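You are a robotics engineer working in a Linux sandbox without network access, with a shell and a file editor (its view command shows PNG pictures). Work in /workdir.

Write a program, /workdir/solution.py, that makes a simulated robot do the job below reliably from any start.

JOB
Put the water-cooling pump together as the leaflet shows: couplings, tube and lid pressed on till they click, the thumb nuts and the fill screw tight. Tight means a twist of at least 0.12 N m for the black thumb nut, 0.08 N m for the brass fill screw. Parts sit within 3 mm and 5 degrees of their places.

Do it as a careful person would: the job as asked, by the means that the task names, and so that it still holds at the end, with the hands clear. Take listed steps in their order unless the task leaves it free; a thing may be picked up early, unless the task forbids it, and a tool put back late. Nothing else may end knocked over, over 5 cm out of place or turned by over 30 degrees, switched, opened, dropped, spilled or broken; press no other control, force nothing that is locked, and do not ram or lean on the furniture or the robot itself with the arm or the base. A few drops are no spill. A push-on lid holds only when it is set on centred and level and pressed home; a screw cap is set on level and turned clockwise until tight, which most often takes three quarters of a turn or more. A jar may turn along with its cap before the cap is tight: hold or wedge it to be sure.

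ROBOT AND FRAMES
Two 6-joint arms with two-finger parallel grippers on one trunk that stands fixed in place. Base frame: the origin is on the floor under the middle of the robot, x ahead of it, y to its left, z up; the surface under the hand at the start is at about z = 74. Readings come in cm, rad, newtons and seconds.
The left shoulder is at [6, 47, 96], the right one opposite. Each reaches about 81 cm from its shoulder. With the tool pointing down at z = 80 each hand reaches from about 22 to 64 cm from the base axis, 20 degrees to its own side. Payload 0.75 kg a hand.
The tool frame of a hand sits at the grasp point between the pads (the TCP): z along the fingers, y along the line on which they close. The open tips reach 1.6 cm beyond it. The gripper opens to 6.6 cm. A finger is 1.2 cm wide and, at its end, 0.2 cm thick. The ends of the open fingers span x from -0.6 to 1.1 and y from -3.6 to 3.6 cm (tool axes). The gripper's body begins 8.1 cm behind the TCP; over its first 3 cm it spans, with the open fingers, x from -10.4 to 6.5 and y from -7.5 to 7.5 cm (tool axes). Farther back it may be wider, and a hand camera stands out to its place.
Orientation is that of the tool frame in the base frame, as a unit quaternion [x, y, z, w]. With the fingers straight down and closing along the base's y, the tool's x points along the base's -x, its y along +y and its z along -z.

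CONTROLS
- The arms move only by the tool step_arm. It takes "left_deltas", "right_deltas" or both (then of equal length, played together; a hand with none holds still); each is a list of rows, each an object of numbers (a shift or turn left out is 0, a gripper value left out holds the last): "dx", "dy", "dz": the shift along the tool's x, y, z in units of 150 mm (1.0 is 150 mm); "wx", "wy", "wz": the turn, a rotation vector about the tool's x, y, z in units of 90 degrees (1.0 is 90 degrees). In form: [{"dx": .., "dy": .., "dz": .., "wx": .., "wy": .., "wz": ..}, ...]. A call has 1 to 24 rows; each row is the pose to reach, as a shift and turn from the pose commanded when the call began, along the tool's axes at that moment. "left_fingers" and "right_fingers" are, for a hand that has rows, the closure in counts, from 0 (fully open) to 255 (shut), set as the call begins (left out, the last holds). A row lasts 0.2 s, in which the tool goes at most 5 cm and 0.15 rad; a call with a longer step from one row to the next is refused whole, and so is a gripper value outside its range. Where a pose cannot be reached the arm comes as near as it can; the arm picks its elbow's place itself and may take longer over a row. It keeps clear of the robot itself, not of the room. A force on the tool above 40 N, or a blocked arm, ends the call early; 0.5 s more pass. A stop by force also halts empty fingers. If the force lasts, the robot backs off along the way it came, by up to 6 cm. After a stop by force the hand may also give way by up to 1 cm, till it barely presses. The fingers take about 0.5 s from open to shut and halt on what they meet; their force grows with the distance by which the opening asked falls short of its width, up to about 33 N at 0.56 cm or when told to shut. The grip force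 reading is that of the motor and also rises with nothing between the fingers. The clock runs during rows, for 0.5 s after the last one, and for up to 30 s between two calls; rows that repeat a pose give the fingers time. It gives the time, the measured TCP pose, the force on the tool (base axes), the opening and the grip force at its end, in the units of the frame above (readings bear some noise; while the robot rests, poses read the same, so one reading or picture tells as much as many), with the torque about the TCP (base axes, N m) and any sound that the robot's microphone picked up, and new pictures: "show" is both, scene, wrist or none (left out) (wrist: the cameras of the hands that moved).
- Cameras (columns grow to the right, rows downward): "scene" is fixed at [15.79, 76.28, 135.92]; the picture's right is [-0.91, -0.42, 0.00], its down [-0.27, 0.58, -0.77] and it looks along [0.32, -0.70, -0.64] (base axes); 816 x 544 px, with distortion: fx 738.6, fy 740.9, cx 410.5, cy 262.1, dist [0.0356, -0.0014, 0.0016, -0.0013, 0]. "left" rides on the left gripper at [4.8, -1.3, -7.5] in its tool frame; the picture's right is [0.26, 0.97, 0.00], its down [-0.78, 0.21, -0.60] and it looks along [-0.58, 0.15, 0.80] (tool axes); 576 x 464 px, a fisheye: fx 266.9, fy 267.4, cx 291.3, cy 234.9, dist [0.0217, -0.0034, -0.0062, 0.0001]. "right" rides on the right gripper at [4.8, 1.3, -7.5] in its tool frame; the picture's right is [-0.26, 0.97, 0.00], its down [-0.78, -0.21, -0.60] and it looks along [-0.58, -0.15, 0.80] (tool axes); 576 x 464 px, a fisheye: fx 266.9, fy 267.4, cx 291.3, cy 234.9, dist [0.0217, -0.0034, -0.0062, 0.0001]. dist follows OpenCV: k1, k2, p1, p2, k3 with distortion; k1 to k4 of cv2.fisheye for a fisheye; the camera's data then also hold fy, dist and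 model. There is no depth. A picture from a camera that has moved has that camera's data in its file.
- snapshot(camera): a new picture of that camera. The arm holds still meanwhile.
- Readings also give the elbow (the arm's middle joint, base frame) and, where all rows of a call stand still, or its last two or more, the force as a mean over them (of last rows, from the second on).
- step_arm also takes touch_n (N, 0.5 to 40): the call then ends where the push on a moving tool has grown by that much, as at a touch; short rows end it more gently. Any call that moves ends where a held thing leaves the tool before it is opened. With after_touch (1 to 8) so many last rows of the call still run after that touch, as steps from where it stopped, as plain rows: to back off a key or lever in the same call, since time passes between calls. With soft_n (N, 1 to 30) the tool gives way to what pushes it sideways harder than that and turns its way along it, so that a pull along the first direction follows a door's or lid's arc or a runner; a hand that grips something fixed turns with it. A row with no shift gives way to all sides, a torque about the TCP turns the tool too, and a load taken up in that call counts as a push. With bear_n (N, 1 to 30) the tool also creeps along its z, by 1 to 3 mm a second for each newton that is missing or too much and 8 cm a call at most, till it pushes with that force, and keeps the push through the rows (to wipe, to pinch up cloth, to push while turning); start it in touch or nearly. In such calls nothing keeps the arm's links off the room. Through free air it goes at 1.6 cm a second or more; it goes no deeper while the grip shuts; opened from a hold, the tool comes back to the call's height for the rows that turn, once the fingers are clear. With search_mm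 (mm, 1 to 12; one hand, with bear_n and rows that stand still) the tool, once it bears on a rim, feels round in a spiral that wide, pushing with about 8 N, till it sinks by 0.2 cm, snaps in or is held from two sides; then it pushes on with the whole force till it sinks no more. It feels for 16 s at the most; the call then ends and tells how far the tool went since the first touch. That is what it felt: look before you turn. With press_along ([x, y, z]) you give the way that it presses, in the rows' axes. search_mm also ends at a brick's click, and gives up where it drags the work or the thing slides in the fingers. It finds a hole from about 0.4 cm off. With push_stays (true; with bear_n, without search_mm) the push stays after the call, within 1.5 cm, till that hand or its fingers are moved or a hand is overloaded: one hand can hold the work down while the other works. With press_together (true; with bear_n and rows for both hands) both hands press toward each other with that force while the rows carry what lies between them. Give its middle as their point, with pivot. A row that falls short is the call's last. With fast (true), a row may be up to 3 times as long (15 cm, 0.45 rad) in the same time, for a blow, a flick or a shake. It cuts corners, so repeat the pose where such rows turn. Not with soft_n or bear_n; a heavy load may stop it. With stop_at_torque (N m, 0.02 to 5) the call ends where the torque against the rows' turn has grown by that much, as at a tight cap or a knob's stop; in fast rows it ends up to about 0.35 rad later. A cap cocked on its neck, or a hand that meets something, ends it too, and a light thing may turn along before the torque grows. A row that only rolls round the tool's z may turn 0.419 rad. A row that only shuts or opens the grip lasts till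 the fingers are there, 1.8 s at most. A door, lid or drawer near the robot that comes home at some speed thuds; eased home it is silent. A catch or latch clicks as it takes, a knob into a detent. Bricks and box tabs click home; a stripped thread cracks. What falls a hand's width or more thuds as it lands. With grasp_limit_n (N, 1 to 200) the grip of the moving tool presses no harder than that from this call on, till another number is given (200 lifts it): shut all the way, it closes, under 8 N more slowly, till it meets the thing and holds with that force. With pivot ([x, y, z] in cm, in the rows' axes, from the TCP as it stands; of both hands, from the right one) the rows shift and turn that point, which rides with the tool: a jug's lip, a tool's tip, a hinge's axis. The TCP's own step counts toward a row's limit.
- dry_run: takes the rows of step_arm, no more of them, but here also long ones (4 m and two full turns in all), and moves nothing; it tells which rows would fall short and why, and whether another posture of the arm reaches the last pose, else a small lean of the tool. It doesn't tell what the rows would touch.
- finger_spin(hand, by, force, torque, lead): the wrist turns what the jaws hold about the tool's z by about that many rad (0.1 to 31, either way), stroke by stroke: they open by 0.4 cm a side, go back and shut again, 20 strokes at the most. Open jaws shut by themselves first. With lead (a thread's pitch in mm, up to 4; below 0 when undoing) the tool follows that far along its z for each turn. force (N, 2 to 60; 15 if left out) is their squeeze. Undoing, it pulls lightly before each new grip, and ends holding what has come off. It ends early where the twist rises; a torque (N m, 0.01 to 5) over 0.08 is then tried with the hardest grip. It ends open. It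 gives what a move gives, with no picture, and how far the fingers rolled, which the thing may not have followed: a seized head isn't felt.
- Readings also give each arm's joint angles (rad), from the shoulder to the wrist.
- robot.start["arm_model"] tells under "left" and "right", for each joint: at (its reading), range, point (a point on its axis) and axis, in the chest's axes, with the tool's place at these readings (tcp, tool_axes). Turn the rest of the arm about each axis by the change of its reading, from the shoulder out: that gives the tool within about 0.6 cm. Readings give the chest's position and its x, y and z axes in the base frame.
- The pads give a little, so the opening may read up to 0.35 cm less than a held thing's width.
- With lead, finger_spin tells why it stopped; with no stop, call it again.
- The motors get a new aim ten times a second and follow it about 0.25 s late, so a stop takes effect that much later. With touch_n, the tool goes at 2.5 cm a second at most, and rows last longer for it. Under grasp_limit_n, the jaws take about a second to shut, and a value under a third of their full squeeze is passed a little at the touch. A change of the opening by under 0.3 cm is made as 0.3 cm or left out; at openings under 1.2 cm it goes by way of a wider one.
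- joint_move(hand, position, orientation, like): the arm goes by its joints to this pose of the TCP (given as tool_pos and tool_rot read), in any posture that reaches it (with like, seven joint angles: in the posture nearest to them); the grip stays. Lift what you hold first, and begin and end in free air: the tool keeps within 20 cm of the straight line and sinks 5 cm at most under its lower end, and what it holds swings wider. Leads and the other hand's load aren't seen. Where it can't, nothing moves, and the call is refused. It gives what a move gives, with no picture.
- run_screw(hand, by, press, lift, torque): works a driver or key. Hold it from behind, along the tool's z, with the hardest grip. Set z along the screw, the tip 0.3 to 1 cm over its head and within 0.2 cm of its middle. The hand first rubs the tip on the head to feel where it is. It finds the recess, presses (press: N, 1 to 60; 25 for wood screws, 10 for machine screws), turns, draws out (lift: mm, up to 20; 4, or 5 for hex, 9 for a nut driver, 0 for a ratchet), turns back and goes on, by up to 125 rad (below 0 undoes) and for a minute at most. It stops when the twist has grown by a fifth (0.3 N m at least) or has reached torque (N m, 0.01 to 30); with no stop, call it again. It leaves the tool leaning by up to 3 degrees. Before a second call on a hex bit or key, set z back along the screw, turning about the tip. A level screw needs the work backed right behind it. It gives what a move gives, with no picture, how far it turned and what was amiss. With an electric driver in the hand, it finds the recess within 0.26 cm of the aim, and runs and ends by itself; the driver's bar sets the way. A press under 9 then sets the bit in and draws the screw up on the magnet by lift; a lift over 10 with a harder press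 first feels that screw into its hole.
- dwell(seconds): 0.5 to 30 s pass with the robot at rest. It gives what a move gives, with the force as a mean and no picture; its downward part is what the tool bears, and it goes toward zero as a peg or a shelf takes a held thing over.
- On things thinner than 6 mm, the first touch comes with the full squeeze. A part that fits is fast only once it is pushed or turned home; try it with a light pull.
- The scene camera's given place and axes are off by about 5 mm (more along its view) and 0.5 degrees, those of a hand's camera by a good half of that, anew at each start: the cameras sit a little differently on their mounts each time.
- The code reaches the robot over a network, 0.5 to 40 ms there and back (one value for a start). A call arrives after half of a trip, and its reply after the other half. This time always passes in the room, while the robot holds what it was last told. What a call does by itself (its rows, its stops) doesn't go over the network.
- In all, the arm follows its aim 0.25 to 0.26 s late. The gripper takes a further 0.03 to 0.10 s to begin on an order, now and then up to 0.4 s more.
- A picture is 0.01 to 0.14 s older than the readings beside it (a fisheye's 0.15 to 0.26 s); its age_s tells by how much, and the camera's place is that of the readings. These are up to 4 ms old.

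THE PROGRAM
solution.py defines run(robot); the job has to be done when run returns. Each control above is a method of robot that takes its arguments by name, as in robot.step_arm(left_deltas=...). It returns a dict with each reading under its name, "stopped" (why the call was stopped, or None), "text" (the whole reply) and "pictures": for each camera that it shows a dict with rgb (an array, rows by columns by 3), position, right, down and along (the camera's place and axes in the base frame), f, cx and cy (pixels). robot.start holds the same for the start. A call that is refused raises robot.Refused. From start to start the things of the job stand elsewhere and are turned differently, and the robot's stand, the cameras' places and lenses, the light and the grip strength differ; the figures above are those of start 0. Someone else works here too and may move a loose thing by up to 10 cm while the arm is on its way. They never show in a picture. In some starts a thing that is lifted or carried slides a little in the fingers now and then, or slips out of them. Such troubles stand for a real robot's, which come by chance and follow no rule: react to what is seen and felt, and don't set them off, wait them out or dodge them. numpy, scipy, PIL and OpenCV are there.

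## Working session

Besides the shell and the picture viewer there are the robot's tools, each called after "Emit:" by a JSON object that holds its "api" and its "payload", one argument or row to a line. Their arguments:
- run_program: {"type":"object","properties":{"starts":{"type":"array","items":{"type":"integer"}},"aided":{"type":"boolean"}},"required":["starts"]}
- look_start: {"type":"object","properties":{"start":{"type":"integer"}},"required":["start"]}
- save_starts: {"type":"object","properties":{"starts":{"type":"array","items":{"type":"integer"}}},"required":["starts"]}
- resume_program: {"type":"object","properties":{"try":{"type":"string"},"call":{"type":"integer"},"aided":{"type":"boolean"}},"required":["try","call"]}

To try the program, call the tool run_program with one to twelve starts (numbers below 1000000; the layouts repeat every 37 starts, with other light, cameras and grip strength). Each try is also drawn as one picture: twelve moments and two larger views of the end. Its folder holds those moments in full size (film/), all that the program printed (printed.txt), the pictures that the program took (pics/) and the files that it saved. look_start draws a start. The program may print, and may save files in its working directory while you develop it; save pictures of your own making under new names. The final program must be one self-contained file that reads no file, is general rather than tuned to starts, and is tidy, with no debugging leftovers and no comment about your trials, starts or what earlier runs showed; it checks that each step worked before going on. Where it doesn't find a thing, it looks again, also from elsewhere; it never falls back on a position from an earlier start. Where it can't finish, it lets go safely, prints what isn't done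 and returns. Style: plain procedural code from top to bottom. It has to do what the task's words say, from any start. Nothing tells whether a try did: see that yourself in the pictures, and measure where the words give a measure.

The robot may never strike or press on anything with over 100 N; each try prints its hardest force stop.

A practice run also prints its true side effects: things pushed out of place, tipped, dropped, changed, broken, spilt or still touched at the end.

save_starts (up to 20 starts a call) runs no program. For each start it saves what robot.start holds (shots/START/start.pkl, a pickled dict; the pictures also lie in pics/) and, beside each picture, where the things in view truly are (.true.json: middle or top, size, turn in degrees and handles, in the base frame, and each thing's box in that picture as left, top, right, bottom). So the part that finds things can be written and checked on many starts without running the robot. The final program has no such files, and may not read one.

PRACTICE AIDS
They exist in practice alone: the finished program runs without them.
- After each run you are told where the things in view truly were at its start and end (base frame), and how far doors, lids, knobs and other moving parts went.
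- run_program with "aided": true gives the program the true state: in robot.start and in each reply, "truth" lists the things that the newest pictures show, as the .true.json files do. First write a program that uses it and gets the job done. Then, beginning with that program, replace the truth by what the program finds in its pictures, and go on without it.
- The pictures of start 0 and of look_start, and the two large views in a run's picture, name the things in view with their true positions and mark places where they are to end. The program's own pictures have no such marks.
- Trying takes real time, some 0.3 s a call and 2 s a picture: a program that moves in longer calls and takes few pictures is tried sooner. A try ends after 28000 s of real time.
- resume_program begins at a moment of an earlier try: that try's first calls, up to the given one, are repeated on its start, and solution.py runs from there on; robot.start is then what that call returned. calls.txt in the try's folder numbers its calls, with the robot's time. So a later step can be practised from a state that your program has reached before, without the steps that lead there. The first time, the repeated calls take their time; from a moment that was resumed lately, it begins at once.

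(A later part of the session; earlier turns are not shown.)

View /workdir/v/b.png

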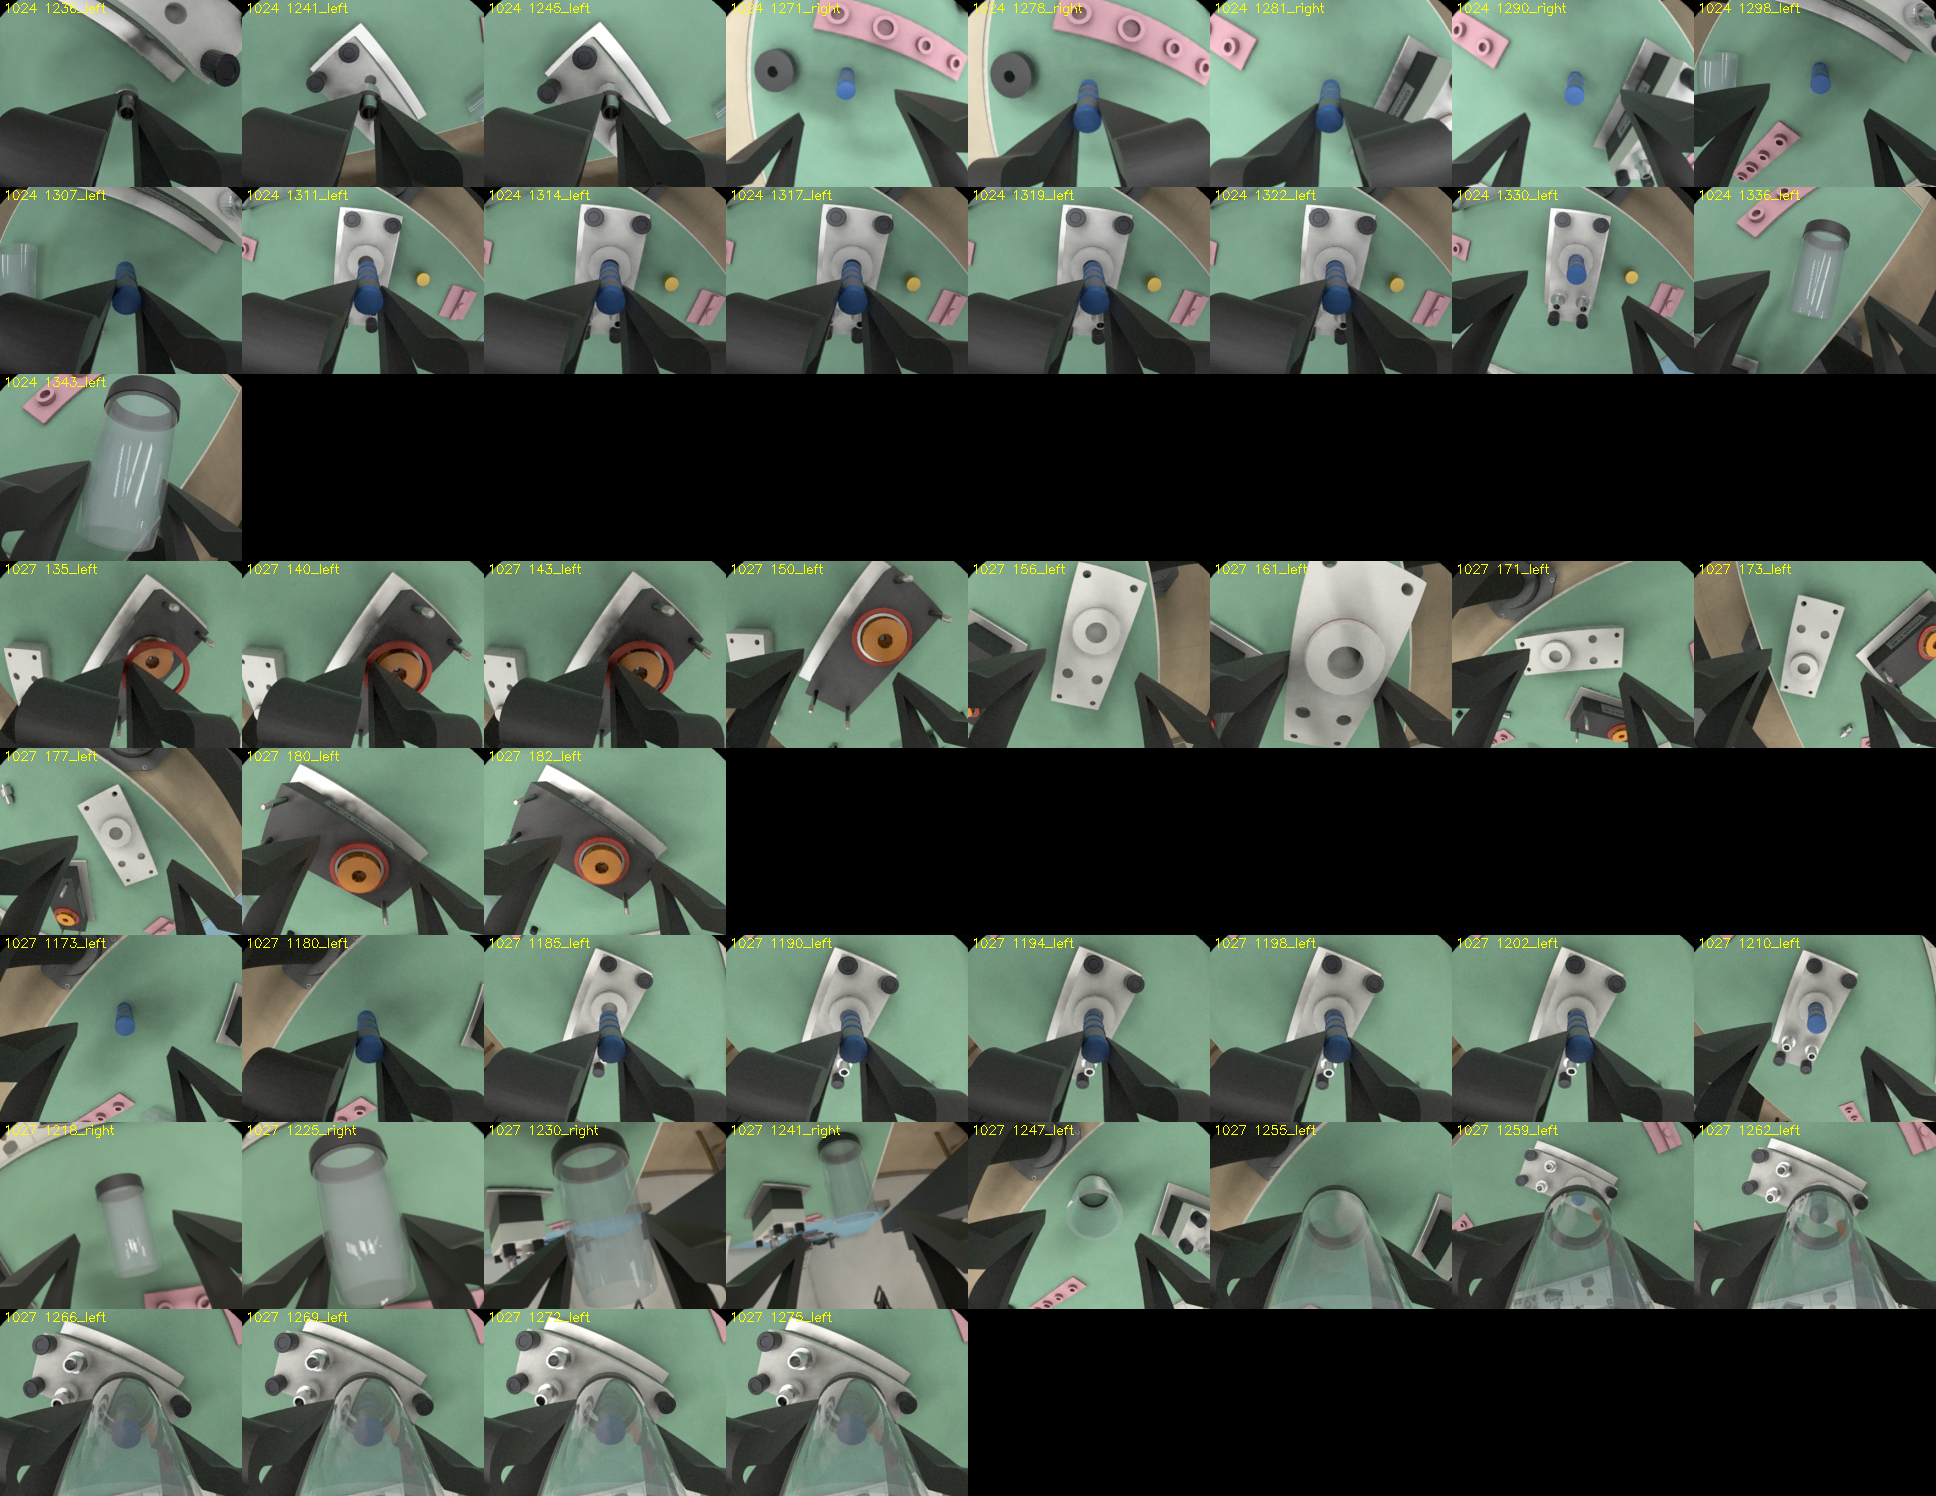

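View /workdir/v/a.png

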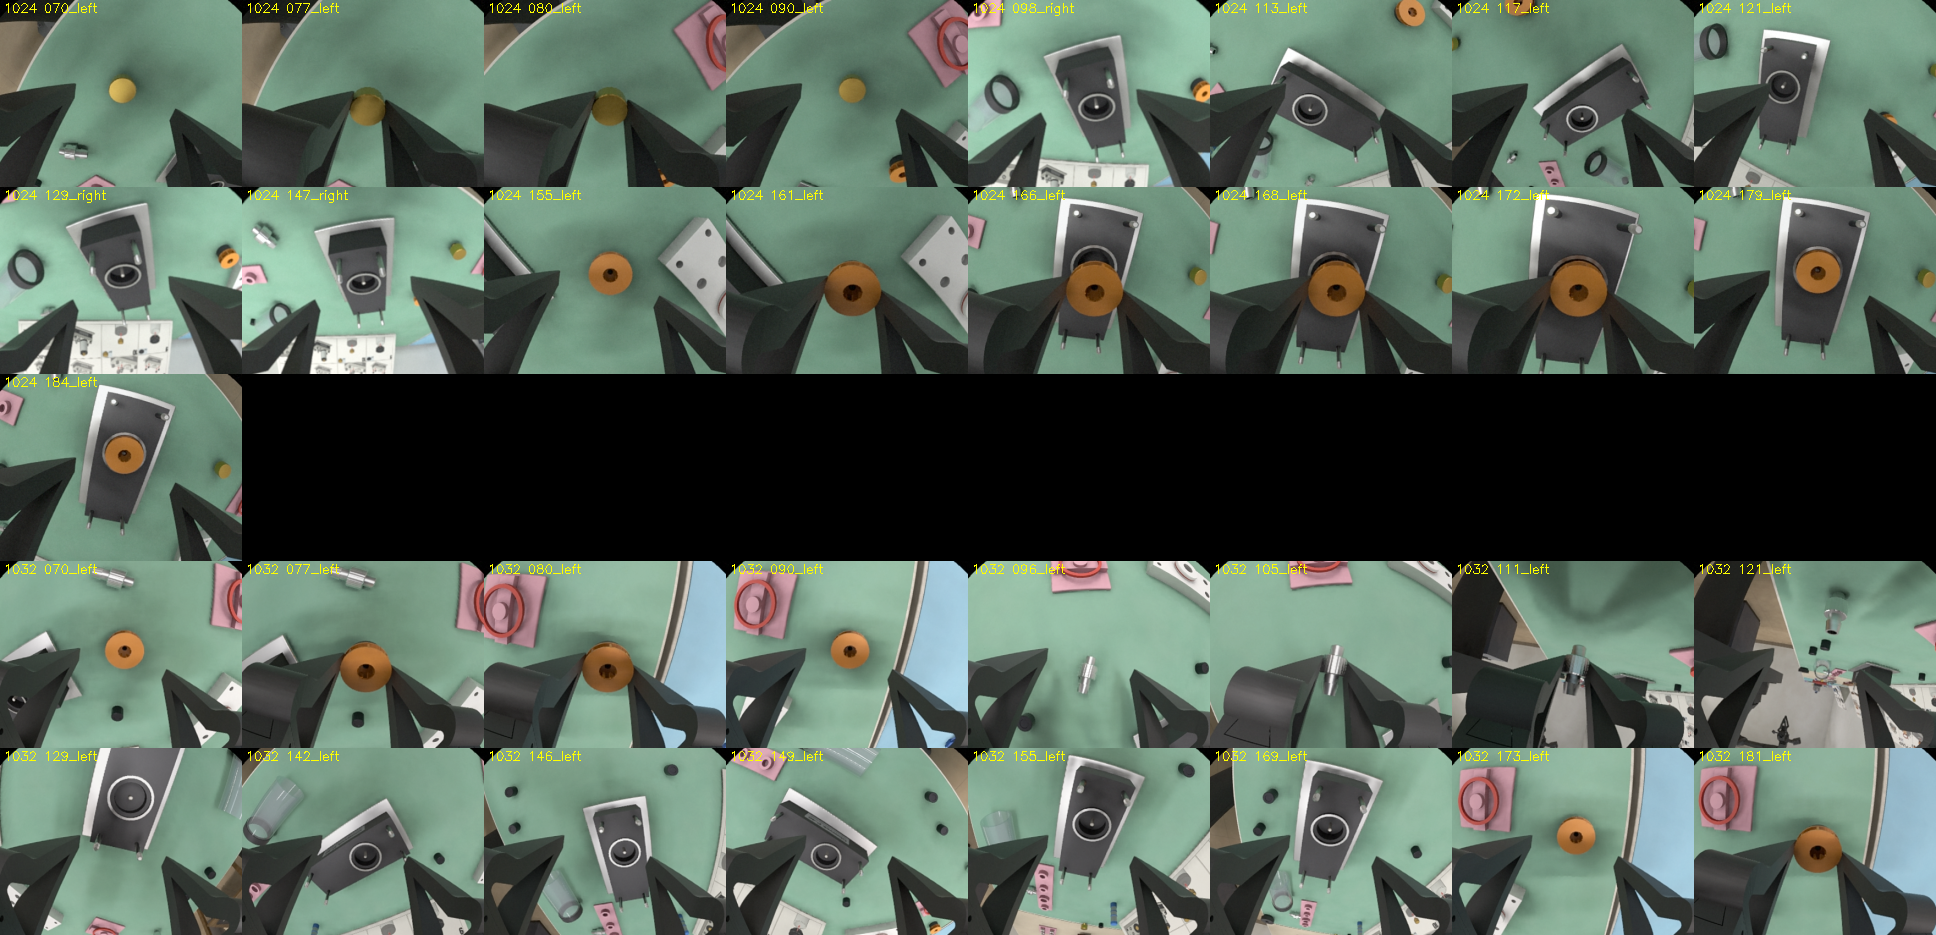

